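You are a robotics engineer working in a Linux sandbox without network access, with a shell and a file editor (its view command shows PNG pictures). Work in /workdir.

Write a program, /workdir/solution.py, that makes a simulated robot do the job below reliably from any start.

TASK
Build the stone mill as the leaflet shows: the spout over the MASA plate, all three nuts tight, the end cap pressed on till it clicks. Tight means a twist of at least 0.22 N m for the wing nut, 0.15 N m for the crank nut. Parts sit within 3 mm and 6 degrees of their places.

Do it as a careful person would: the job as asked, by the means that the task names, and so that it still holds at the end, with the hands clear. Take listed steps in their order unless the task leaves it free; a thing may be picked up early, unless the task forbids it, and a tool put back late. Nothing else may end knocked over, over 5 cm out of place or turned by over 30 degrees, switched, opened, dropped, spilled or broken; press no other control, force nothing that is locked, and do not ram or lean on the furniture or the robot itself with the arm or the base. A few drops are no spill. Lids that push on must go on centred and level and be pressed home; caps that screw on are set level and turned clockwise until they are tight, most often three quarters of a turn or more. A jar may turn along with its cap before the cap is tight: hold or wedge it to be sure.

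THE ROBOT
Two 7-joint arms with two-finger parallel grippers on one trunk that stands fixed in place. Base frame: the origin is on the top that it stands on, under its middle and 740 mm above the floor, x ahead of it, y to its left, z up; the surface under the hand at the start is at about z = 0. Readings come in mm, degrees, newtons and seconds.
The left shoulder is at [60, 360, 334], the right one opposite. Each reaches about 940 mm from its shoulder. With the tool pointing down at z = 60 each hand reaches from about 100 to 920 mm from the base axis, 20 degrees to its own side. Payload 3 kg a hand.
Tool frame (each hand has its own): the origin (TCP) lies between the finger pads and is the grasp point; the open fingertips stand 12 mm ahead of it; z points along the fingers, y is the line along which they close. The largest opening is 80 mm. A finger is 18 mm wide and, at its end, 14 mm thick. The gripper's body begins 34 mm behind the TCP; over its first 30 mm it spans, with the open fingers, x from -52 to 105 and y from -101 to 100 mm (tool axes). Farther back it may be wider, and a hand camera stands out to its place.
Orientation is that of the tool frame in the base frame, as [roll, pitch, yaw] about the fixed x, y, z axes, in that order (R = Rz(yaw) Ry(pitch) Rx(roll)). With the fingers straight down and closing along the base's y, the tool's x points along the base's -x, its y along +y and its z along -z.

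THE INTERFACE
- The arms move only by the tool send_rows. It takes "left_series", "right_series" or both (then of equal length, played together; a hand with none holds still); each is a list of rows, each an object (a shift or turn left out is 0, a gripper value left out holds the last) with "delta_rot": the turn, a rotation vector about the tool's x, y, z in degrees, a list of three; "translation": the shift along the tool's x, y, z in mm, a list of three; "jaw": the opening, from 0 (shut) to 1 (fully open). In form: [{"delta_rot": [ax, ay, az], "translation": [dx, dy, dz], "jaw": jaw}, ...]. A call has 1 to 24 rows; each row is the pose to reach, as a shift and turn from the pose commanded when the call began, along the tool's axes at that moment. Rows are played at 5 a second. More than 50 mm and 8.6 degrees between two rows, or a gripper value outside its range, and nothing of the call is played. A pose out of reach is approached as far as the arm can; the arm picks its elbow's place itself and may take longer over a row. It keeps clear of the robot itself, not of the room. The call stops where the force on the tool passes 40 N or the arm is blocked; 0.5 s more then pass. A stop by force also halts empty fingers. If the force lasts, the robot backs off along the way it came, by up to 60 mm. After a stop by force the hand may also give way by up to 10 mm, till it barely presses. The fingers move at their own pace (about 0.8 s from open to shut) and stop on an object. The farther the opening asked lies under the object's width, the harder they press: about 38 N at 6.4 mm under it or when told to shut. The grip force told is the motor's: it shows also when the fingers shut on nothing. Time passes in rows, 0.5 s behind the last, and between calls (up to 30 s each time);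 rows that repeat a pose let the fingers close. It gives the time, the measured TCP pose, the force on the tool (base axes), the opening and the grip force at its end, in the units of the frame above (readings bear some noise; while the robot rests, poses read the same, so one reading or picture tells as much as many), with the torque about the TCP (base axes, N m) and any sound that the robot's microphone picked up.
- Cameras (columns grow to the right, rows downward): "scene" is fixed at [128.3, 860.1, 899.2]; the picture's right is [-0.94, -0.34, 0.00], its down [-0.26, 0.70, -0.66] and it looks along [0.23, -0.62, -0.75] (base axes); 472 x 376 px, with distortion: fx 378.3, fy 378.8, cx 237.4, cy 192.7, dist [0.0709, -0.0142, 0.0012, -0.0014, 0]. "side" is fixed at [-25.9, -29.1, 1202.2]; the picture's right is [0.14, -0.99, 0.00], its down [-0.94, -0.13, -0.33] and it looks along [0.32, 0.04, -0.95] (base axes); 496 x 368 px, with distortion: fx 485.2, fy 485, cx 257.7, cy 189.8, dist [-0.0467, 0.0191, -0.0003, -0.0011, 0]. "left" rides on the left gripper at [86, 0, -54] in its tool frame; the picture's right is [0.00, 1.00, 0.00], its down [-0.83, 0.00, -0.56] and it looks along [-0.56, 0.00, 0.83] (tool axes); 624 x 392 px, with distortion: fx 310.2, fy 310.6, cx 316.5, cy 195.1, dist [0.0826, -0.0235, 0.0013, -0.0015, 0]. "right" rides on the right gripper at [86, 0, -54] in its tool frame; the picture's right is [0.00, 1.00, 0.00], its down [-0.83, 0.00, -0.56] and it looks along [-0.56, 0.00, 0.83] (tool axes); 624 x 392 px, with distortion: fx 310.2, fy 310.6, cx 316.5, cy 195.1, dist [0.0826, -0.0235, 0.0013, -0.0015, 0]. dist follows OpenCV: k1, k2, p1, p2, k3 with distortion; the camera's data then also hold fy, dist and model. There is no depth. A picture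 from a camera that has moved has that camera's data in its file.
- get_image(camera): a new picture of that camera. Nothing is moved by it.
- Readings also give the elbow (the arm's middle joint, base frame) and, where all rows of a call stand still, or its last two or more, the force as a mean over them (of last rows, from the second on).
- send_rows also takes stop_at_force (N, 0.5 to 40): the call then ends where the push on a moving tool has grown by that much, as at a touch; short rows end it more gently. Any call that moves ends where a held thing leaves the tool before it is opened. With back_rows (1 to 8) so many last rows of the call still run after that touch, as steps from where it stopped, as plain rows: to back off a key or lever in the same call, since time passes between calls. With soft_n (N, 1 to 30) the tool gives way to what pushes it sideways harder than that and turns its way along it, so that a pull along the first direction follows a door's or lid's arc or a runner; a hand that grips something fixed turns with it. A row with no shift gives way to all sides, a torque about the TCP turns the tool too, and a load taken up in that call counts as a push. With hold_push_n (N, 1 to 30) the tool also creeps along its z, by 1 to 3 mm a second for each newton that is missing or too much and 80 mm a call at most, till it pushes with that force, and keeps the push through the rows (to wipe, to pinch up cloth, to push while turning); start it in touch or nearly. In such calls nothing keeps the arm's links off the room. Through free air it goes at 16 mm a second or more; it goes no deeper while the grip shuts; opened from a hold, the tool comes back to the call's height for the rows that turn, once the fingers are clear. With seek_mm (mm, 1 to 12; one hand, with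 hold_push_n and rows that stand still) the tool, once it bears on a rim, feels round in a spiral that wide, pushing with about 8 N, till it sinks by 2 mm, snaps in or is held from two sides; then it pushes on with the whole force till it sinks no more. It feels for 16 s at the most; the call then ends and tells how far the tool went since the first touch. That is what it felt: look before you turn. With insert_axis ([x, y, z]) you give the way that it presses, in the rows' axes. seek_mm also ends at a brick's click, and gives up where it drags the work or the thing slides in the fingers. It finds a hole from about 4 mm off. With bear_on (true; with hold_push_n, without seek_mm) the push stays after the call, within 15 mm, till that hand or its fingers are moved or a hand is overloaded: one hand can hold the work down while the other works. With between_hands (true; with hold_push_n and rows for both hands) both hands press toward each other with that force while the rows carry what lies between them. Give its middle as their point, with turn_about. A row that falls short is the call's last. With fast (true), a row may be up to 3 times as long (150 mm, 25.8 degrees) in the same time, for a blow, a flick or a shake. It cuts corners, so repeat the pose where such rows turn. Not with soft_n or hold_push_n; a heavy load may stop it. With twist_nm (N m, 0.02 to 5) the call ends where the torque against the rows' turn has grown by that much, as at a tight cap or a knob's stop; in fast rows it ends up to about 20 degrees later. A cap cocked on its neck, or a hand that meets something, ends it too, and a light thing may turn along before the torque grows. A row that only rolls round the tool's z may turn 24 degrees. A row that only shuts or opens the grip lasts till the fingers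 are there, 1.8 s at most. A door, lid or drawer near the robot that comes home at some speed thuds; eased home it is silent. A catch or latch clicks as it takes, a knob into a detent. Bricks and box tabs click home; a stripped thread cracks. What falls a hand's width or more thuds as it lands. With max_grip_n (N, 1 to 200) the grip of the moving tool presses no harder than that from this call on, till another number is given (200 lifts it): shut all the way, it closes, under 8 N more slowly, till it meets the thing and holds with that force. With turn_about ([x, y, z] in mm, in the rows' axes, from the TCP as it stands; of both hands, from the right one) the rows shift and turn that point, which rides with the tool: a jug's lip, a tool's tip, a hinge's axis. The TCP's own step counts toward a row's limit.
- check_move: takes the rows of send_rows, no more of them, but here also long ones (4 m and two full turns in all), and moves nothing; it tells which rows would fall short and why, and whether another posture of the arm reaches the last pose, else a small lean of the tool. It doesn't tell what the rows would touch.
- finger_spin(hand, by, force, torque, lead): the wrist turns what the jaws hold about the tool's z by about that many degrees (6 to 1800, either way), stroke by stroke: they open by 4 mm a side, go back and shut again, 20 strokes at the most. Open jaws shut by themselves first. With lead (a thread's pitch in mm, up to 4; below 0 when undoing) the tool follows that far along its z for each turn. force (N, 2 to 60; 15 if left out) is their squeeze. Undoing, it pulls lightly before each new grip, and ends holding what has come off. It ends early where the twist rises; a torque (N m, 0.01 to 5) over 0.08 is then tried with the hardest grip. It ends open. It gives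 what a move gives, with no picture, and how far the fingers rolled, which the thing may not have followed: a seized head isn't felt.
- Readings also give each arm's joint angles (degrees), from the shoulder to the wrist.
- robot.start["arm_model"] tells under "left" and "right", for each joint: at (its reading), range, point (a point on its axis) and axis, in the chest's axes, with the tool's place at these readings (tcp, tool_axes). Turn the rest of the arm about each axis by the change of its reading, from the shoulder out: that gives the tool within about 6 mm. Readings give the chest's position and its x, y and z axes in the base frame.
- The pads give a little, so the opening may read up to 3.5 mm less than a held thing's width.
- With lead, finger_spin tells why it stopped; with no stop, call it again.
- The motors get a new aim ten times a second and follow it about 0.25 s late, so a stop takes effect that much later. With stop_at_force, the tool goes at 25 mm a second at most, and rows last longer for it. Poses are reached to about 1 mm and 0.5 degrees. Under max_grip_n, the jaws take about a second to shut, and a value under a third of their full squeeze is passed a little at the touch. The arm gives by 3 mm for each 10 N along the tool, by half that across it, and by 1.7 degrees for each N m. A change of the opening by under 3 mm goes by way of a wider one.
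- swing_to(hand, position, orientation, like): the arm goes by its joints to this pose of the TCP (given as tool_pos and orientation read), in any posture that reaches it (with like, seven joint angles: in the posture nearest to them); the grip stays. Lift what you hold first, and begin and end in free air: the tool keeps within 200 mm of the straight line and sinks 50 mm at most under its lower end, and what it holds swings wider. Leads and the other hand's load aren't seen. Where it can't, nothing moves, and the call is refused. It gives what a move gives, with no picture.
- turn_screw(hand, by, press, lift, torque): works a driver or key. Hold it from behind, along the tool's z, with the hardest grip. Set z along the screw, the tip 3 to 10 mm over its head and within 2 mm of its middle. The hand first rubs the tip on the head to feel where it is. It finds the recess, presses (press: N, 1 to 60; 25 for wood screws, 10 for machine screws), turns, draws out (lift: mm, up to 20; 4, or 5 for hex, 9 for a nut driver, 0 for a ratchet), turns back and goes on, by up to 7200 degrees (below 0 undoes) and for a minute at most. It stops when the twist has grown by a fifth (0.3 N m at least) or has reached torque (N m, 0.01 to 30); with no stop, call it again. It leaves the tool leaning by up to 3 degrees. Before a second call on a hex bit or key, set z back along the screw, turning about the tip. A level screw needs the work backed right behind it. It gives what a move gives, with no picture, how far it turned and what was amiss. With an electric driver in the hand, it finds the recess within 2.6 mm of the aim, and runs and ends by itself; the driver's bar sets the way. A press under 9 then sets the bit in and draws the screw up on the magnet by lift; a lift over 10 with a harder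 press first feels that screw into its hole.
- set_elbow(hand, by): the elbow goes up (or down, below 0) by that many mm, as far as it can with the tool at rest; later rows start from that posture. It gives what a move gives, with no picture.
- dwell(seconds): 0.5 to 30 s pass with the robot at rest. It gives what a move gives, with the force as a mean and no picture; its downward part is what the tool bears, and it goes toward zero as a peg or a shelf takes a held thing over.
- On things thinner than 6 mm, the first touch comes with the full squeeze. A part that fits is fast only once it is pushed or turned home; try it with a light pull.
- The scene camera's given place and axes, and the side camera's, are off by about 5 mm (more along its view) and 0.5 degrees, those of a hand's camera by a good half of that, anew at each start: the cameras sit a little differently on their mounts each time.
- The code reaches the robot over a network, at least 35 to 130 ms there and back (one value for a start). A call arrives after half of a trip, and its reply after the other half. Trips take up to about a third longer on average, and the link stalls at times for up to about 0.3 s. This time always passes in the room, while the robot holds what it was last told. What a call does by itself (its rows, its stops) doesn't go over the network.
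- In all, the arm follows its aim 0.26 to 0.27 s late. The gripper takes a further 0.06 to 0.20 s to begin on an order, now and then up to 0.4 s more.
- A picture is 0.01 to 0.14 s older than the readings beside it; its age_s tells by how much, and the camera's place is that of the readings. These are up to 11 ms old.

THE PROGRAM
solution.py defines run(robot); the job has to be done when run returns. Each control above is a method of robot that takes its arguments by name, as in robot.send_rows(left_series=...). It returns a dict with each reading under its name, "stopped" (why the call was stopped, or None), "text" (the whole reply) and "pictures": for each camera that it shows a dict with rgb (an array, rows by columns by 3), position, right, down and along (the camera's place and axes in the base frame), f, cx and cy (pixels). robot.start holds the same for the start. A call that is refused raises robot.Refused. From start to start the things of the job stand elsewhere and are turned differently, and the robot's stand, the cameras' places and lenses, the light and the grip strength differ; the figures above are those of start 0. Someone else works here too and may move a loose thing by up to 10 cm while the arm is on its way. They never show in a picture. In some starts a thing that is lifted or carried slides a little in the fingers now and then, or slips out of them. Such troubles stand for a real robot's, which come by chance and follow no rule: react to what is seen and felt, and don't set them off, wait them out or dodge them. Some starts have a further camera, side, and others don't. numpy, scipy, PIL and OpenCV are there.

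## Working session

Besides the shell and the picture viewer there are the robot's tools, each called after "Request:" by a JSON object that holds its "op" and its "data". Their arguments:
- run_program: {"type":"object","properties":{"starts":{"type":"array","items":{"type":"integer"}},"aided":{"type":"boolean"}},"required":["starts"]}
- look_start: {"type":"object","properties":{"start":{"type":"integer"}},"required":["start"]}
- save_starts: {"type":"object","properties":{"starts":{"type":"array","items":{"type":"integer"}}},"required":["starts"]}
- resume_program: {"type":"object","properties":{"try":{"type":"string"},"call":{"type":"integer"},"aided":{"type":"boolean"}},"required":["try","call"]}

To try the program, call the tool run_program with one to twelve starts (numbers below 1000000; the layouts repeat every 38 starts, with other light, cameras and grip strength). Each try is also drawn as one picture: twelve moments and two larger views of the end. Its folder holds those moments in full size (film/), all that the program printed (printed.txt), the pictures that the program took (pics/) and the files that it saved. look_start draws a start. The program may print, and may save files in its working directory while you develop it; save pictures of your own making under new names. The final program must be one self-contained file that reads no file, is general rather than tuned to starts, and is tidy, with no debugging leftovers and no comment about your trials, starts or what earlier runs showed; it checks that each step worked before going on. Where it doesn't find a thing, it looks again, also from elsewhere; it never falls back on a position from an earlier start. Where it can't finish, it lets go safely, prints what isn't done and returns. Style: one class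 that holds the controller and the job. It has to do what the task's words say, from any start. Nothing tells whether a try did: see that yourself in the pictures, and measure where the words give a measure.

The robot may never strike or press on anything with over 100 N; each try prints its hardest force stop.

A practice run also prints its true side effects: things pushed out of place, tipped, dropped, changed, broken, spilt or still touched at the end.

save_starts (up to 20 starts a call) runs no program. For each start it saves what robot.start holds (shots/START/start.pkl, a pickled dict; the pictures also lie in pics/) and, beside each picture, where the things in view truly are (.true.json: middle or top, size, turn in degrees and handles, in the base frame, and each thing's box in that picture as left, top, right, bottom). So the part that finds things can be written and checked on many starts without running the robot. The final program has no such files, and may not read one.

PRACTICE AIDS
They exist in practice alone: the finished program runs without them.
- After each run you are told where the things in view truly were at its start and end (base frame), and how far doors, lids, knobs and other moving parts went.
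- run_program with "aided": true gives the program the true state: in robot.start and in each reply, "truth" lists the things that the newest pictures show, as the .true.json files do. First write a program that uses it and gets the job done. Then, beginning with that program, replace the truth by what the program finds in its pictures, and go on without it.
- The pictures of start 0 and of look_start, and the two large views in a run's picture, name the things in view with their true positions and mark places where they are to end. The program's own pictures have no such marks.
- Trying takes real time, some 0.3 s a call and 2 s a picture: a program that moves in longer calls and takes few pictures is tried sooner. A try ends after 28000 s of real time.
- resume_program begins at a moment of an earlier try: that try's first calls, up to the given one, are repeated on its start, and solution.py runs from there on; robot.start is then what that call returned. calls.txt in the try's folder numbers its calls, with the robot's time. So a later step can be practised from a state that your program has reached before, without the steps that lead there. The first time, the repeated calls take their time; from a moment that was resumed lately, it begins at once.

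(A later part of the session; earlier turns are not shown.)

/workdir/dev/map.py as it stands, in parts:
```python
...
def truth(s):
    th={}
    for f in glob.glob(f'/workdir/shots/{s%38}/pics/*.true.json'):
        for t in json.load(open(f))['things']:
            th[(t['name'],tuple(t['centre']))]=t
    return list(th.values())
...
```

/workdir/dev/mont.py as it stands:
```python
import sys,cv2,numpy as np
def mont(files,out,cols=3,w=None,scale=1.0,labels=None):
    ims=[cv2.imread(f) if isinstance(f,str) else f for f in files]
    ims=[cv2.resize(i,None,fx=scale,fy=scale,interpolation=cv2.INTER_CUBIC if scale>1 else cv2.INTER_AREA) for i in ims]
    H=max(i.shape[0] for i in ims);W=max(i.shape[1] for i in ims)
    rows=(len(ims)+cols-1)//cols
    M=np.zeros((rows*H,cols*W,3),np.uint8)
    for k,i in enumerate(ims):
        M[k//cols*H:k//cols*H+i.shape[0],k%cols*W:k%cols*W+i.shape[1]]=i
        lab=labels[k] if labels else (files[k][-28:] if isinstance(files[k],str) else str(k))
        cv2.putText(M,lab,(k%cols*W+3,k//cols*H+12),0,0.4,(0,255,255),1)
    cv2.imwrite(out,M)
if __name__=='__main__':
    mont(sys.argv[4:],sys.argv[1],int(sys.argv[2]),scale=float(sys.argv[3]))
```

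```bash
cd /workdir && cat src/m_motion.py src/n_see.py src/o_plan.py src/p_steps.py
```

```text
# ---------------------------------------------------------------- the controller and the job

class Trouble(Exception):
    """A step went wrong; the message says how."""


class MillBuilder:
    HANDS = ("left", "right")

    def __init__(self, robot):
        self.robot = robot
        self.state = dict(robot.start)
        chest = shift(*self.state["chest position"])
        chest[:3, :3] = Rotation.from_matrix(np.array(self.state["chest axes"]).T).as_matrix()
        self.arms = {hand: make_arm(self.state["arm_model"][hand], chest) for hand in self.HANDS}
        self.stand = [(POLE, np.eye(4))] + [(PEDESTAL, shift(*arm.shoulder[:2])) for arm in self.arms.values()]
        self.mount = {hand: np.eye(4) for hand in self.HANDS}
        self.load = {hand: None for hand in self.HANDS}
        self.random = np.random.default_rng(0)
        self.parts, self.fixtures, self.clutter, self.wall, self.base = {}, {}, None, 670.0, None

    # ------------------------------------------------------------ readings and single moves

    def call(self, control, **arguments):
        reply = getattr(self.robot, control)(**arguments)
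        self.state.update(reply)
        return reply

    def tool(self, hand):
        pose = shift(*self.state[hand + "_tool_pos"])
        pose[:3, :3] = Rotation.from_euler("xyz", self.state[hand + "_orientation"], degrees=True).as_matrix()
        return pose

    def joints(self, hand):
        return np.array(self.state[hand + "_joint angles"], float)

    def opening(self, hand):
        return float(self.state[hand + "_opening"])

    def other(self, hand):
        return self.HANDS[hand == "left"]

    def look(self, hand):
        view = make_view(self.robot.get_image(camera=hand)["pictures"][hand], self.opening(hand))
        view.hand, view.reading = hand, self.tool(hand)
        view.camera = view.told @ self.mount[hand]
        return view

    def play(self, hand, steps, opening=None, **options):
        """Plays poses given in the tool's frame; returns why the robot stopped, if it did."""
        rows = [dict(translation=six[:3].tolist(), delta_rot=six[3:].tolist()) for six in map(untwist, steps)]
        if opening is not None:
            for row in rows:
                row["jaw"] = float(np.clip(opening / 80, 0, 1))
        return self.call("send_rows", **{hand + "_series": rows}, **options)["stopped"]

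    def glide(self, hand, goal, pace=30.0, opening=None, **options):
        """Moves straight to a pose at so many mm a row."""
        while True:
            way = untwist(inv(self.tool(hand)) @ goal)
            count = int(np.ceil(max(norm(way[:3]) / pace, norm(way[3:]) / 7, 1)))
            stopped = self.play(hand, [twist(way * k / count) for k in range(1, min(count, 24) + 1)], opening, **options)
            if stopped or count <= 24 or norm(untwist(inv(self.tool(hand)) @ goal)) > 0.99 * norm(way):
                return stopped

    def settle(self, hand, goal, within=0.3, **options):
        """Corrects the pose until the reading agrees with the goal."""
        for _ in range(4):
            miss = untwist(inv(self.tool(hand)) @ goal)
            if norm(miss[:3]) < within and norm(miss[3:]) < within:
                return None
            stopped = self.glide(hand, goal, **options)
            if stopped:
                return stopped
        return None

    def set_jaws(self, hand, opening, **options):
        return self.play(hand, [np.eye(4)], opening, **options)

    # ------------------------------------------------------------ room to move

    def bodies(self, without=()):
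        held = [load.part.name for load in self.load.values() if load]
        parts = [(part.shape, part.pose) for name, part in self.parts.items()
                 if part.pose is not None and name not in without and name not in held]
        return parts + list(self.fixtures.values())

    def gaps(self, middles, radii, bodies, floor=0.0):
        """The least gap between balls and the room, for each of n placings."""
        gap = np.minimum(body_distance(bodies, middles, radii + 40), self.wall - middles[..., 0])
        gap = np.minimum(gap, middles[..., 2] - floor)
        if self.clutter:
            cells = np.moveaxis(middles - self.clutter.corner, -1, 0) / self.clutter.cell
            gap = np.minimum(gap, ndimage.map_coordinates(self.clutter.distances, cells, order=1, cval=1e3))
        return np.minimum((gap - radii).min(-1), 40)

    def hand_gaps(self, poses, openings):
        bodies = self.bodies() + self.stand
        return np.minimum(self.gaps(placed_balls(poses, HAND_BALLS), HAND_BALLS[:, 3], bodies),
                          self.gaps(placed_fingers(poses, openings), FINGER_BALLS[:, 3], bodies))

    def robot_balls(self, hand, joints):
        arm = self.arms[hand]
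        middles = np.concatenate([link_balls(arm, joints), placed_balls(tool_poses(arm, joints), HAND_HULL)], 1)
        return middles, np.r_[arm.balls[:, 3], HAND_HULL[:, 3]], np.r_[arm.ball_link, [6] * len(HAND_HULL)]

    def arm_gaps(self, hand, joints, partner=True):
        """The least gap between the arm's links and the room, its own trunk and the other arm."""
        middles, radii, links = self.robot_balls(hand, joints)
        moving, far, trunk = (links > 1) & (links < 6), links > 3, links == 1
        gap = self.gaps(middles[:, moving], radii[moving], self.bodies() + self.stand)
        gap = np.minimum(gap, self.gaps(middles[:, trunk], radii[trunk], self.stand[:1]))
        gap = np.minimum(gap, ball_gaps(middles[:, far], radii[far], middles[:, trunk], radii[trunk]) + 12)
        others, other_radii, other_links = self.robot_balls(self.other(hand), self.joints(self.other(hand))[None])
        heeded = partner | (np.arange(len(other_radii)) < 3)
        return np.minimum(gap, ball_gaps(middles, radii, others[:, heeded], other_radii[heeded]) - 10)

    def travel_gaps(self, hand, joints, partner=True):
        poses = tool_poses(self.arms[hand], joints)
        gap = np.minimum(self.arm_gaps(hand, joints, partner), self.hand_gaps(poses, self.opening(hand)))
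        load = self.load[hand]
        if load:
            balls = load.part.kind.balls
            middles = placed_balls(poses @ load.pose, balls)
            others, radii, _ = self.robot_balls(self.other(hand), self.joints(self.other(hand))[None])
            gap = np.minimum(gap, self.gaps(middles, balls[:, 3], self.bodies() + self.stand))
            gap = np.minimum(gap, ball_gaps(middles, balls[:, 3], others, radii))
        return gap

    def postures(self, hand, chains, partner=False):
        """The best joints for each chain of poses (n, k, 4, 4) that the arm can follow, and their costs."""
        arm, count = self.arms[hand], len(chains)
        seeds = posture_seeds(arm, chains[:, 0])
        owner = np.repeat(np.arange(count), seeds.shape[1])
        joints, reached = solve_joints(arm, chains[owner, 0], seeds.reshape(-1, 7), comfort=0.5)
        owner, joints = owner[reached], joints[reached]
        first, cost = joints, np.zeros(len(owner))
        for k in range(chains.shape[1]):
            if not len(owner):
                break
            moved, reached = solve_joints(arm, chains[owner, k], joints, rounds=6 * (k > 0))
            gap = self.arm_gaps(hand, moved, partner)
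            cost = np.maximum(cost, posture_cost(arm, moved) + (np.maximum(30 - gap, 0) / 20) ** 2)
            good = reached & (gap > 8) & (joint_room(arm, moved).min(1) > 3) & (np.abs(moved - joints).max(1) < 50)
            owner, joints, first, cost = owner[good], moved[good], first[good], cost[good]
        cost = cost + np.abs(first - self.joints(hand)).sum(1) / 2000
        best, costs = np.zeros((count, 7)), np.full(count, np.inf)
        for k in np.argsort(-cost):
            best[owner[k]], costs[owner[k]] = first[k], cost[k]
        return best, costs

    def plan_path(self, hand, goal, partner=True):
        """Joint waypoints from here to the goal that keep clear of everything, or None."""
        arm, start = self.arms[hand], self.joints(hand)
        ends = np.array([start, goal])
        end_gaps = self.travel_gaps(hand, ends, partner)

        def free(a, b):
            way = np.linspace(a, b, int(np.abs(b - a).max() / 2) + 2)
            away = np.abs(way[:, None] - ends).max(2)
            needed = np.minimum((end_gaps - 2 + 0.8 * away).min(1), 25)
            return all((self.travel_gaps(hand, way[k::3], partner) > needed[k::3]).all() for k in range(min(3, len(way))))

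        if free(start, goal):
            return [goal]
        trees = [[(start, None)], [(goal, None)]]
        lifts = [(side, height) for height in (70, 160, 260) for side in (0, 1)]
        for attempt in range(400):
            side = lifts[attempt][0] if attempt < len(lifts) else attempt % 2
            if attempt < len(lifts):
                parent = len(trees[side]) - 1
                pose = raised(tool_poses(arm, ends[side])[0], lifts[attempt][1])
                node = solve_joints(arm, pose[None], trees[side][parent][0][None], comfort=0.3)[0][0]
            else:
                wish = between_points(start, goal, self.random.random()) + self.random.normal(0, 30, 7) - (0, 20, 0, 20, 0, 0, 0)
                wish = np.clip(wish, arm.limits[0] + 8, arm.limits[1] - 8)
                parent = int(np.argmin([norm(wish - joints) for joints, _ in trees[side]]))
                near = trees[side][parent][0]
                node = between_points(near, wish, min(1, self.random.uniform(15, 70) / norm(wish - near)))
            if not free(trees[side][parent][0], node):
                continue
            trees[side].append((node, parent))
            mate = int(np.argmin([norm(node - joints) for joints, _ in trees[1 - side]]))
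            if free(node, trees[1 - side][mate][0]):
                halves = [[], []]
                for which, k in ((side, len(trees[side]) - 1), (1 - side, mate)):
                    while k is not None:
                        halves[which].append(trees[which][k][0])
                        k = trees[which][k][1]
                path, short = halves[0][::-1] + halves[1], [0]
                while short[-1] < len(path) - 1:
                    at = short[-1]
                    short.append(next(k for k in range(len(path) - 1, at, -1) if k == at + 1 or free(path[at], path[k])))
                return [path[k] for k in short[1:]]
        return None

    def swing(self, hand, joints):
        """Goes straight to these joints; where the robot refuses that, the tool follows the same way in rows."""
        pose = tool_poses(self.arms[hand], joints)[0]
        angles = Rotation.from_matrix(pose[:3, :3]).as_euler("xyz", degrees=True)
        try:
            stopped = self.call("swing_to", hand=hand, position=pose[:3, 3].tolist(), orientation=angles.tolist(),
                                like=joints.tolist())["stopped"]
        except self.robot.Refused:
            count = int(np.abs(joints - self.joints(hand)).sum() / 7) + 2
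            way = tool_poses(self.arms[hand], np.linspace(self.joints(hand), joints, count))
            stopped = None
            for k in range(1, count, 12):
                steps = [inv(way[k - 1]) @ pose for pose in way[k:k + 12]]
                stopped = stopped or self.play(hand, steps)
        if stopped:
            raise Trouble(f"the {hand} arm was stopped on its way: {stopped}")

    def travel(self, hand, goal):
        """Takes the arm to these joints, first sending the other arm away if it is near."""
        if not self.load[self.other(hand)] and self.crowded(hand, goal):
            self.park(self.other(hand))
        path = self.plan_path(hand, goal)
        if path is None:
            raise Trouble(f"there is no free way for the {hand} arm")
        for joints in path:
            self.swing(hand, joints)

    def crowded(self, hand, goal):
        middles, radii, _ = self.robot_balls(hand, np.linspace(self.joints(hand), goal, 12))
        others, other_radii, _ = self.robot_balls(self.other(hand), self.joints(self.other(hand))[None])
        return ball_gaps(middles, radii, others, other_radii).min() < 120

    def park(self, hand):
        """Folds the arm away to its own side."""
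        goal = np.array([-65, -15, 0, 115, 0, 80, np.clip(self.joints(hand)[6], -120, 30)], float)
        if np.abs(goal - self.joints(hand)).max() > 10:
            for joints in self.plan_path(hand, goal) or ():
                self.swing(hand, joints)

    def reach(self, hand, choices, costs=0.0):
        """Travels to the best of several tool poses; returns its index, or None if none can be reached."""
        choices = np.array(choices)
        fits = np.flatnonzero(self.hand_gaps(choices, self.opening(hand)) > 10)
        if not len(fits):
            return None
        joints, effort = self.postures(hand, choices[fits, None])
        effort = effort + (costs + np.zeros(len(choices)))[fits] + np.abs(joints - self.joints(hand)).max(1) / 200
        if np.isinf(effort.min()):
            return None
        self.travel(hand, joints[effort.argmin()])
        return fits[effort.argmin()]

    # ------------------------------------------------------------ finding the mill and its parts

    def find_base(self, views):
        for view in views:
            view.open = ~covered(view, finger_bodies(view.tool, view.opening) + self.stand)
        grid = table_grid((150, 620), (-500, 800))
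        evidence = level_map(views, [share_of(tints_of(view), (BOARD, RED)) for view in views], grid, 18)[0]
        fits = []
        for pose in likely_places(evidence, grid, BASE, np.eye(4), 180, 5):
            pose = shift(*pose[:3, 3]) @ turn(z=wrap(yaw_of(pose), 180))
            fits.append(fit_pose(best_views(views, pose[:3, 3], 3), BASE, pose, ON_TABLE))
        pose, support = max(fits, key=lambda fit: fit[1], default=(None, 0))
        return pose if support > 0.3 else None

    def calibrate(self, views):
        """Finds how each camera really sits on its hand, from the finger pads and from the base."""
        merged = [pad_view([view for view in views if view.hand == hand]) for hand in self.HANDS]
        pads = [(view, points, tangents, 4 * weights) for view in merged
                for points, tangents, weights in [pad_edges(view.opening)]]
        self.mount = {view.hand: rough_mount(view) for view in merged}
        for _ in range(2):
            for view in views:
                view.camera = view.told @ self.mount[view.hand]
            sights = [(view, *seen_edges(view, BASE, inv(view.camera) @ self.base, finger_bodies(view.tool, view.opening)))
                      for view in views]
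            sights = [sight for sight in sights if len(sight[1]) > 150]

            def trial(values):
                mounts = {hand: self.mount[hand] @ twist(six) for hand, six in zip(self.HANDS, values[3:].reshape(2, 6))}
                return mounts, self.base @ shift(*values[:2]) @ turn(z=values[2])

            def seen_as(values):
                mounts, base = trial(values)
                return ([inv(sight[0].told @ mounts[sight[0].hand]) @ base for sight in sights]
                        + [inv(MOUNT @ mounts[hand]) for hand in self.HANDS])

            spread = [3, 3, 3] + [2, 2, 2, 0.5, 0.5, 0.5] * 2
            self.mount, self.base = trial(fit_edges(sights + pads, seen_as, spread, (4, 2.5, 1.5))[0])
        for view in views:
            view.camera = view.told @ self.mount[view.hand]

    def plate_contrast(self, views, pose):
        """How much yellower the middle of the base's front is than its ends, if the base has this pose."""
        contrasts = [0.0]
        spots = apply(pose, [[(-85, y + k, z) for k in range(-24, 25, 6) for z in (5, 9, 13)] for y in (0, -75, 75)])
        for view in views:
            pixels, eye = pixels_of(view, spots), apply(inv(pose), view.camera[:3, 3])
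            if eye[0] < -110 and in_picture(view, pixels).all() and sample(view.open.astype(np.float32), pixels).min() > 0.5:
                tints = sample(tints_of(view), pixels).mean(1)
                contrasts.append((tints[1:] - tints[0])[:, :2].sum(1).min())
        return max(contrasts)

    def find_room(self, views):
        """Finds the wall and the leaflet."""
        grid = table_grid((self.base[0, 3] + 60, 950), (self.base[1, 3] - 600, self.base[1, 3] + 600))
        for view in views:
            view.bare = cv2.erode((bare_table(view) & view.open).astype(np.float32), np.ones((3, 3)))
        taken = not_bare(views, grid)[0]
        self.wall = np.percentile(np.where(taken, 0, grid[..., 0]).max(0), 70) + 3
        taken = np.where(grid[..., 0] < self.wall - 4, taken, 0.5).astype(np.float32)
        fits = [(pose, 0) for pose in likely_places(taken, grid, LEAFLET, turn(z=-16), 33, 1)]
        fits = [fit_pose(best_views(views, pose[:3, 3], 6), LEAFLET, pose, ON_TABLE) for pose, _ in fits]
        if fits:
            self.fixtures["leaflet"] = (LEAFLET, fits[0][0])

    def candidates(self, name, views, grid):
        """Poses on the table at which the views may show this kind of part, with their scores, the best first."""
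        sort = KINDS[name]
        evidence = level_map(views, [share_of(tints_of(view), sort.colours) for view in views], grid, sort.level)[0]
        poses = likely_places(evidence, grid, sort.shape, sort.rest, sort.outline_period, 8)
        if name in ("spindle", "crank"):
            poses += [shift(*middle) @ turn(z=180) @ shift(*-middle) @ pose
                      for pose in poses[:3] for middle in [apply(pose, sort.shape.middle)]]
        rough = [(pose, best_views(views, apply(pose, sort.shape.middle), 4)) for pose in poses]
        rough = sorted(((overlap(near, sort.shape, pose, sort.colours), pose, near) for pose, near in rough),
                       key=lambda entry: -entry[0])
        found = []
        for agreement, pose, near in rough[:5]:
            if agreement > 0.5 * rough[0][0]:
                pose, support = fit_pose(near, sort.shape, pose, ON_TABLE, (4, 2.5, 1.5))
                found.append(Record(kind=name, pose=pose, support=support, agreement=overlap(near, sort.shape, pose, sort.colours)))
                found[-1].score = support * found[-1].agreement
        return sorted(found, key=lambda entry: -entry.score)

    def new_part(self, name):
        sort = name if name in KINDS else name.split(" ", 1)[1]
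        return Record(name=name, sort=sort, kind=KINDS[sort], shape=KINDS[sort].shape, pose=None, seated=False, relays=0)

    # ------------------------------------------------------------ choosing a hand and a grasp

    def grasp_gaps(self, part, poses, tools, openings, rise):
        """The room that the hand has on its way up from each tool pose, with the part left at each pose."""
        seated = [other for other in self.parts.values() if other.seated and other is not part]
        near = [(other.shape, other.pose) for other in seated]
        loose = self.bodies([other.name for other in seated + [part]]) + self.stand
        itself, back = [(part.shape, np.eye(4))], inv(poses)
        gap = np.full(len(tools), 40.0)
        for height in np.linspace(0, rise, int(rise / 20) + 2):
            rows = np.flatnonzero(gap > 0)
            if not len(rows):
                break
            placed = raised(tools[rows], height)
            local, fingers = back[rows] @ placed, placed_fingers(placed, openings[rows])
            snug = np.min([body_distance(near, fingers, 10), fingers[..., 2],
                           body_distance(itself, placed_fingers(local, openings[rows]), 10)], 0) - FINGER_BALLS[:, 3]
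            gap[rows] = np.min([gap[rows], 100 * snug.min(1), self.gaps(fingers, FINGER_BALLS[:, 3], loose, -50),
                                self.gaps(placed_balls(placed, HAND_BALLS), HAND_BALLS[:, 3], near + loose),
                                (body_distance(itself, placed_balls(local, HAND_BALLS), 60) - HAND_BALLS[:, 3]).min(1) + 3], 0)
        return gap

    def stations(self, part, poses, grasps, rise):
        """How hard it is for each hand to come down on the part at each pose with each grasp, and its joints above."""
        poses, size = np.array(poses), (2, len(poses), len(grasps))
        tools = (poses[:, None] @ np.array([grasp.pose for grasp in grasps])).reshape(-1, 4, 4)
        _, first, same = np.unique(np.round(tools.reshape(-1, 16) * 100 + 0.123), True, True, axis=0)
        openings = np.array([grasp.opening for grasp in grasps])[first % len(grasps)]
        gap = self.grasp_gaps(part, poses[first // len(grasps)], tools[first], openings, rise)
        roomy = np.flatnonzero(gap > 2)
        joints, costs = np.zeros((2, len(first), 7)), np.full((2, len(first)), np.inf)
        chains = np.stack([raised(tools[first[roomy]], height) for height in np.linspace(rise, 0, int(rise / 70) + 2)], 1)
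        for k, hand in enumerate(self.HANDS if len(roomy) else ()):
            joints[k, roomy], costs[k, roomy] = self.postures(hand, chains)
        costs += (np.clip(14 - gap, 0, 20) / 7) ** 2
        return Record(poses=poses, grasps=grasps, costs=costs[:, same].reshape(size), joints=joints[:, same].reshape(*size, 7))

    @staticmethod
    def handiest(stations, count):
        """The same stations with only the grasps that suit them best."""
        costs = stations.costs.min((0, 1)) + [grasp.cost for grasp in stations.grasps]
        keep = [k for k in np.argsort(costs)[:count] if np.isfinite(costs[k])]
        return Record(poses=stations.poses, grasps=[stations.grasps[k] for k in keep],
                      costs=stations.costs[:, :, keep], joints=stations.joints[:, :, keep])

    @staticmethod
    def transfer_costs(starts, ends):
        """The cost of each transfer, by hand, pose at the start, pose at the end and grasp."""
        swivel = np.abs(starts.joints[:, :, None] - ends.joints[:, None])[..., [2, 4]].sum(-1) / 150
        return starts.costs[:, :, None] + ends.costs[:, None] + swivel + [grasp.cost for grasp in starts.grasps]

    def best_transfer(self, starts, ends, costs, final):
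        h, _, i, k = np.unravel_index(costs.argmin(), costs.shape)
        return Record(hand=self.HANDS[h], grasp=starts.grasps[k], pose=ends.poses[i], cost=costs.min(), final=final,
                      pick_joints=starts.joints[h, 0, k], place_joints=ends.joints[h, i, k])

    @staticmethod
    def pick_rise(part):
        return max(60.0, apply(part.pose, part.kind.balls[:, :3])[:, 2].max() + 15)

    def seat_stations(self, part, step):
        ends = self.handiest(self.stations(part, step.poses, [g for g in part.kind.grasps if g.exact], step.rise), 300)
        if not ends.grasps:
            raise Trouble(f"no hand can reach the seat of the {part.name}")
        return ends

    def plan_direct(self, part, ends):
        starts = self.stations(part, [part.pose], ends.grasps, self.pick_rise(part))
        return self.best_transfer(starts, ends, self.transfer_costs(starts, ends), True)

    def free_poses(self, part):
        """Poses on the open table in which the part can be put down, in groups by place, the handiest first."""
        spots = table_grid((160, 600), (self.base[1, 3] - 500, self.base[1, 3] + 440), 25).reshape(-1, 3)
        yaws = range(0, part.kind.outline_period or part.kind.period or 1, 15 if part.kind.period == 90 else 30)
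        poses = np.array([[shift(*spot) @ turn(z=yaw) @ part.kind.rest for yaw in yaws] for spot in spots])
        balls = part.kind.balls[::max(1, len(part.kind.balls) // 40)]
        bodies = self.bodies([part.name]) + self.stand + [(KEEP_FREE, self.base)]
        room = self.gaps(placed_balls(poses.reshape(-1, 4, 4), balls), balls[:, 3] + 20, bodies, -500).reshape(len(spots), -1)
        costs = np.hypot(spots[:, 0] - 400, (spots[:, 1] - part.pose[1, 3] / 2) / 2) / 150 - room.max(1) / 15
        chosen = []
        for k in np.argsort(costs):
            if room[k].max() > 0 and all(norm(spots[k] - spots[other]) > 90 for other in chosen):
                chosen.append(k)
        return [poses[k, room[k] > 0] for k in chosen[:10]]

    def plan_relay(self, part, ends):
        """The best transfer to a spot on the table from which the seat can be reached; its cost is that of both ways."""
        starts = self.handiest(self.stations(part, [part.pose], part.kind.grasps, self.pick_rise(part)), 12)
        ends, best = self.handiest(ends, 16), Record(cost=np.inf)
        for tried, poses in enumerate(self.free_poses(part) if starts.grasps else ()):
            onward = self.transfer_costs(self.stations(part, poses, ends.grasps, self.pick_rise(part)), ends).min((0, 2, 3))
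            for k in np.argsort(onward)[:3]:
                if onward[k] < best.cost:
                    spots = self.stations(part, like_poses(poses[k], part.kind), starts.grasps, 40)
                    relay = self.best_transfer(starts, spots, self.transfer_costs(starts, spots) + onward[k], False)
                    best = min(best, relay, key=lambda transfer: transfer.cost)
            if best.cost < starts.costs.min() + ends.costs.min() + 4 + tried:
                break
        return best

    def plan_transfer(self, part, step):
        """The best way to take the part to its seat, or else to a spot from which there is one."""
        ends = self.seat_stations(part, step)
        best = self.plan_direct(part, ends)
        if best.cost > ends.costs.min() + 6 + 6 * part.relays:
            relay = self.plan_relay(part, ends)
            best = relay if relay.cost + 3 < best.cost else best
        if np.isinf(best.cost):
            raise Trouble(f"no hand can take hold of the {part.name}")
        return best

    # ------------------------------------------------------------ where each part belongs

    def step_for(self, part):
        """The poses in which the part is seated, and how far above them it is still clear of its mate."""
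        name, mill = part.sort, self.base
        spindle, crank = self.parts["spindle"], self.parts["crank"]
        axis = shift(*mill[:2, 3]) @ turn(z=yaw_of(spindle.pose)) if spindle.seated else mill
        top = SPINDLE_FOOT + SPINDLE.high[2]
        if name == "wing nut":
            taken = [other.pose[:3, 3] for other in self.parts.values() if other.sort == name and other.seated]
            posts = [mill @ shift(0, y, 152) for y in (POST_Y, -POST_Y)]
            seats, entry = [post for post in posts if all(norm(post[:3, 3] - place) > 50 for place in taken)], 165
        elif name in ("grip", "end cap"):
            pin = crank.pose @ shift(-CRANK_ARM)
            seats, entry = [pin @ shift(z=9.7 if name == "grip" else 65)], pin[2, 3] + CRANK.high[2]
        else:
            frame, height, entry = {
                "trough": (mill, 18, 34), "bed stone": (mill, 21.5, 42), "spindle": (mill, SPINDLE_FOOT, 52),
                "runner stone": (axis, 51.5, top), "feed worm": (axis, 61.5, top), "hopper": (mill, 79.5, top),
                "bridge": (mill @ turn(z=90), 140, top), "bush": (mill, 140, top), "crank": (axis, SPINDLE_FOOT + 162, top),
                "crank nut": (mill, SPINDLE_FOOT + 180, top)}[name]
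            seats = [raised(frame, height)]
        period = {"spindle": 5, "crank": 90, "wing nut": 15}.get(name, part.kind.period or 15)
        short = {"runner stone": 7, "feed worm": 6}.get(name, 0)
        return Record(poses=[seat @ shift(z=short) @ turn(z=angle) for seat in seats for angle in range(0, 360, period)],
                      short=short, entry=entry, rise=entry + 14 - seats[0][2, 3] - short)
```

```bash
cd /workdir && cat dev/h2.py dev/hook_base.py dev/dv.py dev/t13.py dev/t12.py dev/map.py dev/mk.sh dev/build.py; ps aux | grep t13 | head
```

```text
def run(robot):
    b=Dev(robot);b.wall=670
    import sys;sys.path.insert(0,'/workdir/dev')
    from map import truth
    S=int(os.getcwd().split('start')[-1].strip('/').split('/')[0]) if 'start' in os.getcwd() else None
    if S is None:
        S=min(range(38),key=lambda s:norm(np.array(pickle.load(open(f'/workdir/shots/{s}/start.pkl','rb'))['left_tool_pos'])-robot.start['left_tool_pos']))
    T={t['name']:t for t in truth(S)}
    sp=T['mill spindle']['centre']
    mx,my=(T['stone mill leaflet']['centre'][0]-245,T['stone mill leaflet']['centre'][1]) if 'stone mill leaflet' in T else (390,sp[1])
    b.fixtures['unknown']=(solid(block((150,900),(-1200,1400),(0,280))),np.eye(4))
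    def shot(h,tag,p,d,els=(90,78,66),azs=range(0,360,30)):
        t=time.time()
        C=[(e,a) for e in els for a in azs]
        try:k=b.reach(h,[viewpoint(p,d/np.sin(np.radians(e)),e,a) for e,a in C],np.array([(els[0]-e)/12 for e,a in C]))
        except Trouble as e:print(e);return
        print(tag,h,p,None if k is None else C[k],round(time.time()-t,1))
        if k is not None:b.look(h,tag)
    L,R='left','right'
    b.park(R)
    shot(L,'first',(350,300,0),520)
    st=[(mx+dx,my+dy,0) for k,dy in enumerate((460,230,0,-230,-460)) for dx in ((-170,130) if k%2 else (130,-170))]
    for p in st:
        if p[1]>50:shot(L,'survey',p,440)
    b.park(L)
    shot(R,'first',(350,-50,0),520)
    for p in st:
        if p[1]<=50:shot(R,'survey',p,440)
    b.fixtures['unknown']=(solid(block((mx+130,900),(-1200,1400),(0,280)),block((150,900),(-1200,1400),(0,180))),np.eye(4))
    shot(R,'masa',(mx-30,my,30),250,(45,55),range(-45,46,15))
    shot(L,'masa',(mx-30,my,30),250,(45,55),range(-45,46,15))


import pickle,time,os,json
np.set_printoptions(precision=1,suppress=True,linewidth=200)
TSH={'masa trough':(TROUGH,turn(z=90)@shift(14.5,0,-12)),'bed stone':(BED,shift(z=-15)),'runner stone':(RUNNER,shift(z=-22)),'feed worm':(WORM,shift(z=-25)),'corn hopper':(HOPPER,shift(z=-27)),'mill bridge':(BRIDGE,shift(z=-6)),'bearing bush':(BUSH,shift(z=-11)),'mill crank':(CRANK,turn(z=180)@shift(37.5,0,-37)),'crank grip':(GRIP,shift(z=-27.5)),'wing nut':(WING_NUT,shift(z=-10.5)),'crank nut':(CRANK_NUT,shift(z=-8)),'end cap':(CAP,shift(z=-8)),'mill spindle':(SPINDLE,turn(y=-90)@shift(z=-96))}
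class Dev(MillBuilder):
    nv=0;loud=False
    def call(self,control,**a):
        t=time.time();h=a.get('hand') or ('left' if 'left_series' in a else 'right');t0=self.state['t']
        try:r=super().call(control,**a)
        except self.robot.Refused as e:
            print('  REFUSED',control,e);raise
        s=self.state;x=''
        if control=='swing_to':x=f"like err {np.abs(self.joints(h)-a['like']).max():.1f} pos err {self.tool(h)[:3,3]-a['position']} q {self.joints(h)}"
        if self.loud or r["stopped"]:print(f"  {s['t']:.1f} {control} {h[0]} {s['t']-t0:.1f}s/{time.time()-t:.1f} {s[h+'_tool_pos']} {s[h+'_orientation']} F{s[h+'_force']} o{s[h+'_opening']} {x} {r['stopped'] or ''}")
        return r
    def look(self,hand,tag=''):
        v=super().look(hand);v.tag=tag
        d={k:x for k,x in vars(v).items() if k!='tones'};d['rgb']=cv2.imencode('.png',v.rgb)[1]
        pickle.dump(d,open(f'v{self.nv:03d}_{tag}.pkl','wb'));self.nv+=1
        return v
import sys;sys.path.insert(0,'/workdir/dev')
from mill import *
import mill,pickle,glob,time
from mont import mont
np.set_printoptions(precision=2,suppress=True,linewidth=170)
CAL={'left':[0.2,-0.55,-3.93,0.07,-0.1,-0.07],'right':[1.32,3.48,-2.28,0,-0.02,0.01]}
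def oldview(n,run='004_start0'):
    p,_,l=pickle.load(open(f'/workdir/runs/{run}/{n}.pkl','rb'))
    h=min(('left','right'),key=lambda h:abs(norm(np.array(l[h+'_tool_pos'])-p['position'])-102))
    v=make_view(p,l[h+'_opening']);v.camera=v.told@twist(CAL[h]);v.name=n;v.hand=h;return v
def overlay(v,items,size=420,others=None,pad=14,flip=True,label=None,box=None):
    pts=[];ws=[]
    for shape,pose in items:
        rel=inv(v.camera)@pose
        P,t,w=seen_edges(v,shape,rel,finger_bodies(v.tool,v.opening)+[o for o in items if o[1] is not pose]+(others or []))
        pts.append(project(v,apply(rel,P)));ws.append(w)
    allp=np.vstack(pts);ws=np.concatenate(ws)
    ref=pts[0] if len(pts[0]) else np.array([[0,0],[623,391]])
    if box is not None:ref=np.array(box)
    lo=ref.min(0)-pad;hi=ref.max(0)+pad;c=(lo+hi)/2;k=size/(hi-lo).max()
    s=-k if flip else k
    M=np.array([[s,0,size/2-s*c[0]],[0,s,size/2-s*c[1]]])
    im=cv2.warpAffine(np.ascontiguousarray(v.rgb[:,:,::-1]),M,(size,size),flags=cv2.INTER_CUBIC)
    for p,w in zip(allp@M[:,:2].T+M[:,2],ws):
        cv2.circle(im,(int(p[0]*16),int(p[1]*16)),12,(0,255,0) if w>.55 else (255,255,0),-1,cv2.LINE_AA,4)
    if label:cv2.putText(im,label,(3,size-6),0,.42,(255,255,255),1)
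    return im
def fitpose(vs,shape,pose,spread=(5,5,.3,.05,.05,8),reaches=(6,4,2.5,1.5)):
    for _ in range(2):
        S=[(v,*seen_edges(v,shape,inv(v.camera)@pose,finger_bodies(v.tool,v.opening))) for v in vs]
        P=lambda x:shift(*pose[:3,3]+x[:3])@turn(*x[3:6])@shift(*-pose[:3,3])@pose
        x,sup=fit_edges(S,lambda x:[inv(v.camera)@P(x) for v in vs],spread,reaches)
        pose=P(x);reaches=reaches[-2:]
    return pose,sup
def loadv(f,cal=None):
    d=pickle.load(open(f,'rb'));d['rgb']=cv2.imdecode(d['rgb'],1)
    v=Record(**d);v.tints=None;v.tones=cv2.GaussianBlur(v.rgb.astype(np.float32)@OPPONENT.T,(0,0),0.6);v.name=f.split('/')[-1][:-4]
    if cal:v.camera=v.told@twist(cal[v.hand])
    return v
def runv(run,tag='',cal=None):return [loadv(f,cal) for f in sorted(glob.glob(f'/workdir/runs/{run}*/v[0-9]*_{tag}*.pkl'))]
def side(v,c,ra,rb,k=8,g=5,a=None):
    e=v.camera[:3,3]-c;e[2]=0;e=unit(e)
    a=np.array([-e[1],e[0],0]) if a is None else np.array(a,float)
    return grid(v,c,a,(0,0,1),ra,rb,k,g)
def grid(v,o,a,b,ra,rb,k=6,g=10):
    a=np.array(a,float);b=np.array(b,float)
    i,j=np.meshgrid(ra[0]+np.arange(int((ra[1]-ra[0])*k))/k,rb[1]-np.arange(int((rb[1]-rb[0])*k))/k)
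    uv=pixels_of(v,np.array(o,float)+i[...,None]*a+j[...,None]*b).astype(np.float32)
    im=cv2.remap(np.ascontiguousarray(v.rgb[:,:,::-1]),uv[...,0],uv[...,1],cv2.INTER_CUBIC);o2=im.copy()
    for x in range(int(np.ceil(ra[0]/g))*g,ra[1],g):
        u=int(round((x-ra[0])*k));cv2.line(o2,(u,0),(u,9999),(255,255,0),1);cv2.putText(im,str(x),(u+2,24),0,.35,(255,0,0),1)
    for y in range(int(np.ceil(rb[0]/g))*g,rb[1],g):
        u=int(round((rb[1]-y)*k));cv2.line(o2,(0,u),(9999,u),(255,255,0),1);cv2.putText(im,str(y),(2,u-2),0,.35,(255,0,0),1)
    return cv2.addWeighted(im,.75,o2,.25,0)
from map import truth
TSH={'masa trough':(TROUGH,turn(z=90)@shift(14.5,0,-12)),'bed stone':(BED,shift(z=-15)),'runner stone':(RUNNER,shift(z=-22)),'feed worm':(WORM,shift(z=-25)),'corn hopper':(HOPPER,shift(z=-27)),'mill bridge':(BRIDGE,shift(z=-6)),'bearing bush':(BUSH,shift(z=-11)),'mill crank':(CRANK,turn(z=180)@shift(37.5,0,-37)),'crank grip':(GRIP,shift(z=-27.5)),'wing nut':(WING_NUT,shift(z=-10.5)),'crank nut':(CRANK_NUT,shift(z=-8)),'end cap':(CAP,shift(z=-8)),'mill spindle':(SPINDLE,turn(y=-90)@shift(z=-96))}
def tposes(s):return [(t['name'],TSH[t['name']][0],shift(*t['centre'])@turn(z=t['yaw'])@TSH[t['name']][1]) for t in truth(s) if t['name'] in TSH]
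SURV={0:'007',13:'007',**{s:'008' for s in(1,3,5,6,7,8,10,15,19,26,31,37)}}
def surv(s,tag=''):return runv(f'{SURV[s]}_start{s}/',tag) if 0 else [loadv(f) for f in sorted(glob.glob(f'/workdir/runs/{SURV[s]}_start{s}/v[0-9]*_{tag}*.pkl'))]
STAND=[(POLE,np.eye(4)),(PEDESTAL,shift(60,360)),(PEDESTAL,shift(60,-360))]
def survc(s,tag=''):
    M,P=pickle.load(open('/workdir/dev/cal.pkl','rb'))[s];vs=surv(s,tag)
    for v in vs:v.camera=v.told@M[v.hand];v.open=~covered(v,finger_bodies(v.tool,v.opening)+STAND)
    return vs,P
from dv import *
NM={'masa trough':'trough','mill spindle':'spindle','corn hopper':'hopper','mill bridge':'bridge','bearing bush':'bush','mill crank':'crank','crank grip':'grip'}
ORDER=['trough','bed stone','spindle','runner stone','feed worm','hopper','bridge','bush','first wing nut','second wing nut','crank','crank nut','grip','end cap']
def world(s):
    b=MillBuilder(Record(start=pickle.load(open(f'/workdir/shots/{s}/start.pkl','rb'))))
    T={t['name']:t for t in truth(s)};sp=T['mill spindle']['centre']
    d=T.get('narrow divider')
    if d:bx,by=d['centre'][0]-30,d['centre'][1]+506
    else:bx,by={1:(335,30),5:(335,30),17:(335,30),18:(385,80),28:(385,280),29:(385,-20),31:(385,380)}[s]
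    b.base=shift(bx,by);b.wall=bx+360;b.fixtures['base']=(BASE,b.base)
    L=T.get('stone mill leaflet');b.fixtures['leaflet']=(LEAFLET,shift(*L['centre'][:2])@turn(z=L['yaw']+90) if L else shift(bx+250,by))
    b.fixtures['div']=(solid(block((-96,96),(-55,2),(0,88)),lathe([(0,102),(52,60)],190,-194),lathe([(0,90),(58,60)],-60,-179)),shift(bx+30,by-506))
    for n,sh,P in tposes(s):
        n=NM.get(n,n)
        if n=='wing nut':n='second wing nut' if 'first wing nut' in b.parts else 'first wing nut'
        b.parts[n]=b.new_part(n);b.parts[n].pose=P
    for h in b.HANDS:b.state[h+'_joint angles']=[-65,-15,0,115,0,80,-45]
    return b
if __name__=='__main__':
  for s in map(int,sys.argv[1:]):
    b=world(s);o=[];t0=time.time()
    p=b.parts['spindle'];t=time.time();tr=b.plan_relay(p,b.seat_stations(p,b.step_for(p)));o.append(f'pre {tr.cost:.0f} {time.time()-t:.0f}s')
    if np.isfinite(tr.cost):p.pose=tr.pose
    for n in ORDER:
        if n not in b.parts:o.append(n+':none');continue
        p=b.parts[n];st=b.step_for(p);t=time.time();txt=''
        try:
            for k in range(3):
                tr=b.plan_transfer(p,st);T=tr.pose@tr.grasp.pose
                lean=np.degrees(np.arcsin(T[2,0])) if tilt_of(T@DOWN)<89 else 90*np.sign(T[2,0])
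                txt+=f"{'>' if k else ''}{tr.hand[0]}{lean:.0f}{'b' if T[0,2]<-.3 and abs(lean)>40 else ''}({tr.cost:.0f})"
                p.pose=tr.pose
                if tr.final:break
                p.relays+=1
        except Trouble as e:txt+='FAIL '+str(e)[:16];p.pose=st.poses[0]
        p.pose=raised(p.pose,-st.short);p.seated=True;o.append(f'{n.replace(" stone","").replace(" ","")[:7]} {txt}'+(f' {time.time()-t:.0f}s' if time.time()-t>8 else ''))
    print(s,b.base[:2,3].astype(int),f'{time.time()-t0:.0f}s',' | '.join(o),flush=True)
from dv import *
NM={'masa trough':'trough','mill spindle':'spindle','corn hopper':'hopper','mill bridge':'bridge','bearing bush':'bush','mill crank':'crank','crank grip':'grip'}
for s in map(int,sys.argv[1:]):
    t0=time.time();vs,B=survc(s);vs=[v for v in vs if v.tag!='masa']
    b=MillBuilder(Record(start=pickle.load(open(f'/workdir/shots/{s}/start.pkl','rb'))));b.base=B
    b.find_room(vs)
    L=[t for t in truth(s) if 'leaf' in t['name']]
    print(s,'wall',b.wall,'leaf',b.fixtures['leaflet'][1][:2,3],round(yaw_of(b.fixtures['leaflet'][1]),1),L and (L[0]['centre'],L[0]['yaw']+90),'plate',round(b.plate_contrast(vs,B),2),round(b.plate_contrast(vs,B@turn(z=180)),2),round(time.time()-t0,1))
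    b.fixtures['base']=(BASE,B)
    for v in vs:v.open&=~covered(v,list(b.fixtures.values()))
    g=table_grid((-60,b.wall),(B[1,3]-760,B[1,3]+700))
    T=[(NM.get(n,n),sh,P) for n,sh,P in tposes(s)]
    for k in KINDS:
        t0=time.time();c=b.candidates(k,vs,g);o=[]
        for e in c[:4]:
            m=apply(e.pose,KINDS[k].shape.middle);n,sh,P=min(T,key=lambda t:norm(apply(t[2],t[1].middle)-m));d=norm((apply(P,sh.middle)-m)[:2])
            o.append((f'[OK {norm(P[:2,3]-e.pose[:2,3]):.1f}' if n==k and d<20 else '['+(n if d<40 else '-'))+f' {e.support:.2f}x{e.agreement:.2f}={e.score:.2f}]')
        print(f'   {k:13s}{time.time()-t0:.1f}',*o)
import json,glob,pickle,cv2,sys
import numpy as np
sys.path.insert(0,'dev')
from mont import mont
def truth(s):
    th={}
    for f in glob.glob(f'/workdir/shots/{s%38}/pics/*.true.json'):
        for t in json.load(open(f))['things']:
            th[(t['name'],tuple(t['centre']))]=t
    return list(th.values())
ab={'masa trough':'T','bed stone':'B','mill spindle':'S','runner stone':'R','feed worm':'worm','corn hopper':'H','mill bridge':'BR','bearing bush':'bush','mill crank':'CR','crank grip':'grip','wing nut':'wn','crank nut':'cn','end cap':'cap','stone mill leaflet':'L'}
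if __name__=='__main__':
  ims=[]
  for s in range(38):
    k=0.28
    im=np.full((230,470,3),255,np.uint8)
    P=lambda p:(int((1020-p[1])*k),int((760-p[0])*k))
    for y in(360,-360): cv2.circle(im,P((60,y)),int(90*k),(150,150,150),-1)
    cv2.circle(im,P((0,0)),int(50*k),(150,150,150),-1)
    for t in truth(s):
        sx,sy,sz=t['size']
        if t['tilt']==90: sx,sy=sz,sx
        a=np.radians(t['yaw']);R=np.array([[np.cos(a),-np.sin(a)],[np.sin(a),np.cos(a)]])
        pts=[P(R@np.array([i*sx/2,j*sy/2])+t['centre'][:2]) for i,j in((1,1),(1,-1),(-1,-1),(-1,1))]
        cv2.polylines(im,[np.array(pts)],True,(200,0,0),1)
        cv2.putText(im,ab.get(t['name'],'?'),P(t['centre']),0,0.35,(0,0,200),1)
    cv2.rectangle(im,(0,0),(469,229),(0,0,0))
    cv2.putText(im,str(s),(20,30),0,0.6,(0,0,0),2)
    ims.append(im)
  mont(ims[:20],'v/a.png',4);mont(ims[20:],'v/b.png',4)
#!/bin/bash
cd /workdir; cat dev/hook_base.py $1 > dev/_h.py; python3 dev/build.py dev/_h.py; python3 -c "import solution"; date
import glob,sys
src=''.join(open(f).read() for f in sorted(glob.glob('/workdir/src/*.py')))
open('/workdir/dev/mill.py','w').write(src)
if len(sys.argv)>1:
    extra=open(sys.argv[1]).read() if sys.argv[1]!='final' else ''
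    open('/workdir/solution.py','w').write(src+extra)
agent     2641  0.0  0.0   4320  2664 ?        S    00:05   0:00 grep t13
```

View /workdir/start0/pics/000_scene.png

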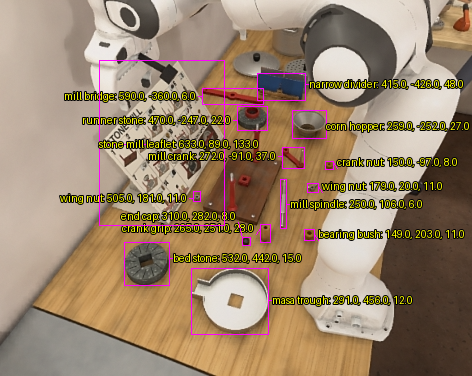

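```bash
cd /workdir && python3 -c "
import sys;sys.path.insert(0,'dev')
from map import truth
for t in truth(0):print(t)
"; ls runs/008_start1 runs/008_start1/pics | head -60; cat runs/008_start1/calls.txt | head -20; tail -30 runs/008_start1/printed.txt
```

```text
{'name': 'masa trough', 'centre': [291.0, 456.0, 12.0], 'size': [158.0, 187.0, 24.0], 'yaw': 93.0, 'tilt': 0, 'foot_top_z': [0.0, 24.0]}
{'name': 'bed stone', 'centre': [532.0, 442.0, 15.0], 'size': [109.0, 109.0, 30.0], 'yaw': 131.0, 'tilt': 0, 'foot_top_z': [0.0, 30.0], 'box': [437, -7, 550, 58]}
{'name': 'mill spindle', 'centre': [250.0, 106.0, 6.0], 'size': [12.0, 12.0, 190.0], 'yaw': 103.0, 'tilt': 90, 'foot_top_z': [0.0, 12.0]}
{'name': 'runner stone', 'centre': [470.0, -247.0, 22.0], 'size': [108.0, 108.0, 44.0], 'yaw': -100.0, 'tilt': 0, 'foot_top_z': [0.0, 44.0]}
{'name': 'feed worm', 'centre': [693.0, -181.0, 25.0], 'size': [26.0, 26.0, 50.0], 'yaw': -89.0, 'tilt': 0, 'foot_top_z': [0.0, 50.0]}
{'name': 'corn hopper', 'centre': [259.0, -252.0, 27.0], 'size': [116.0, 116.0, 54.0], 'yaw': 144.0, 'tilt': 0, 'foot_top_z': [0.0, 54.0]}
{'name': 'mill bridge', 'centre': [590.0, -360.0, 6.0], 'size': [252.0, 41.0, 12.0], 'yaw': -178.0, 'tilt': 0, 'foot_top_z': [0.0, 12.0]}
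{'name': 'bearing bush', 'centre': [149.0, 203.0, 11.0], 'size': [27.0, 28.0, 22.0], 'yaw': -142.0, 'tilt': 0, 'foot_top_z': [0.0, 22.0]}
{'name': 'mill crank', 'centre': [272.0, -91.0, 37.0], 'size': [98.0, 23.0, 74.0], 'yaw': 146.0, 'tilt': 0, 'foot_top_z': [0.0, 74.0]}
{'name': 'crank grip', 'centre': [265.0, 251.0, 28.0], 'size': [26.0, 26.0, 55.0], 'yaw': -81.0, 'tilt': 0, 'foot_top_z': [0.0, 55.0]}
{'name': 'wing nut', 'centre': [179.0, 20.0, 11.0], 'size': [36.0, 17.0, 21.0], 'yaw': -134.0, 'tilt': 0, 'foot_top_z': [0.0, 21.0]}
{'name': 'wing nut', 'centre': [505.0, 181.0, 11.0], 'size': [36.0, 17.0, 21.0], 'yaw': 79.0, 'tilt': 0, 'foot_top_z': [0.0, 21.0]}
{'name': 'crank nut', 'centre': [150.0, -97.0, 8.0], 'size': [25.0, 25.0, 16.0], 'yaw': -125.0, 'tilt': 0, 'foot_top_z': [0.0, 16.0]}
{'name': 'end cap', 'centre': [310.0, 282.0, 8.0], 'size': [19.0, 19.0, 16.0], 'yaw': 92.0, 'tilt': 0, 'foot_top_z': [0.0, 16.0]}
{'name': 'stone mill leaflet', 'centre': [633.0, 89.0, 133.0], 'size': [420.0, 193.0, 265.0], 'yaw': -91.0, 'tilt': 0, 'foot_top_z': [0.0, 265.0], 'box': [-15, -3, 390, 255]}
{'name': 'narrow divider', 'centre': [415.0, -426.0, 48.0], 'size': [185.0, 2.0, 80.0], 'yaw': 0.0, 'tilt': 0, 'foot_top_z': [8.0, 88.0]}
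runs/008_start1:
calls.txt
film
film.png
pics
printed.txt
solution.py
v000_first.pkl
v001_survey.pkl
v002_survey.pkl
v003_survey.pkl
v004_survey.pkl
v005_first.pkl
v006_survey.pkl
v007_survey.pkl
v008_survey.pkl
v009_survey.pkl
v010_survey.pkl
v011_survey.pkl
v012_masa.pkl
v013_masa.pkl

runs/008_start1/pics:
000_left.json
000_left.png
000_right.json
000_right.png
000_scene.json
000_scene.png
000_side.json
000_side.png
005_left.json
005_left.png
007_left.json
007_left.png
010_left.json
010_left.png
012_left.json
012_left.png
015_left.json
015_left.png
021_right.json
021_right.png
024_right.json
024_right.png
026_right.json
026_right.png
028_right.json
028_right.png
031_right.json
031_right.png
033_right.json
033_right.png
035_right.json
035_right.png
038_right.json
038_right.png
045_left.json
045_left.png
1 2.0 s swing_to
2 5.6 s swing_to
3 7.8 s swing_to
4 7.9 s get_image
5 10.1 s swing_to
6 10.2 s get_image
7 12.5 s swing_to
8 12.6 s get_image
9 16.0 s swing_to
10 16.1 s get_image
11 18.3 s swing_to
12 18.4 s get_image
13 21.7 s swing_to
14 24.6 s swing_to
15 27.3 s swing_to
16 29.5 s swing_to
17 29.6 s get_image
18 31.8 s swing_to
19 31.9 s get_image
20 34.3 s swing_to
first left (350, 300, 0) (90, 0) 2.2
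survey left (474.0, 486.0, 0) (90, 60) 1.8
survey left (174.0, 486.0, 0) (90, 60) 1.9
survey left (174.0, 256.0, 0) (90, 330) 2.7
survey left (474.0, 256.0, 0) (90, 300) 1.7
first right (350, -50, 0) (90, 0) 4.0
survey right (474.0, 26.0, 0) (90, 60) 1.7
survey right (174.0, 26.0, 0) (90, 90) 2.3
survey right (174.0, -204.0, 0) (90, 60) 2.3
survey right (474.0, -204.0, 0) (90, 60) 1.9
survey right (474.0, -434.0, 0) (90, 60) 1.6
survey right (174.0, -434.0, 0) (90, 330) 2.0
masa right (314.0, 26.0, 30) (55, -15) 2.9
masa left (314.0, 26.0, 30) (55, 30) 9.7
```

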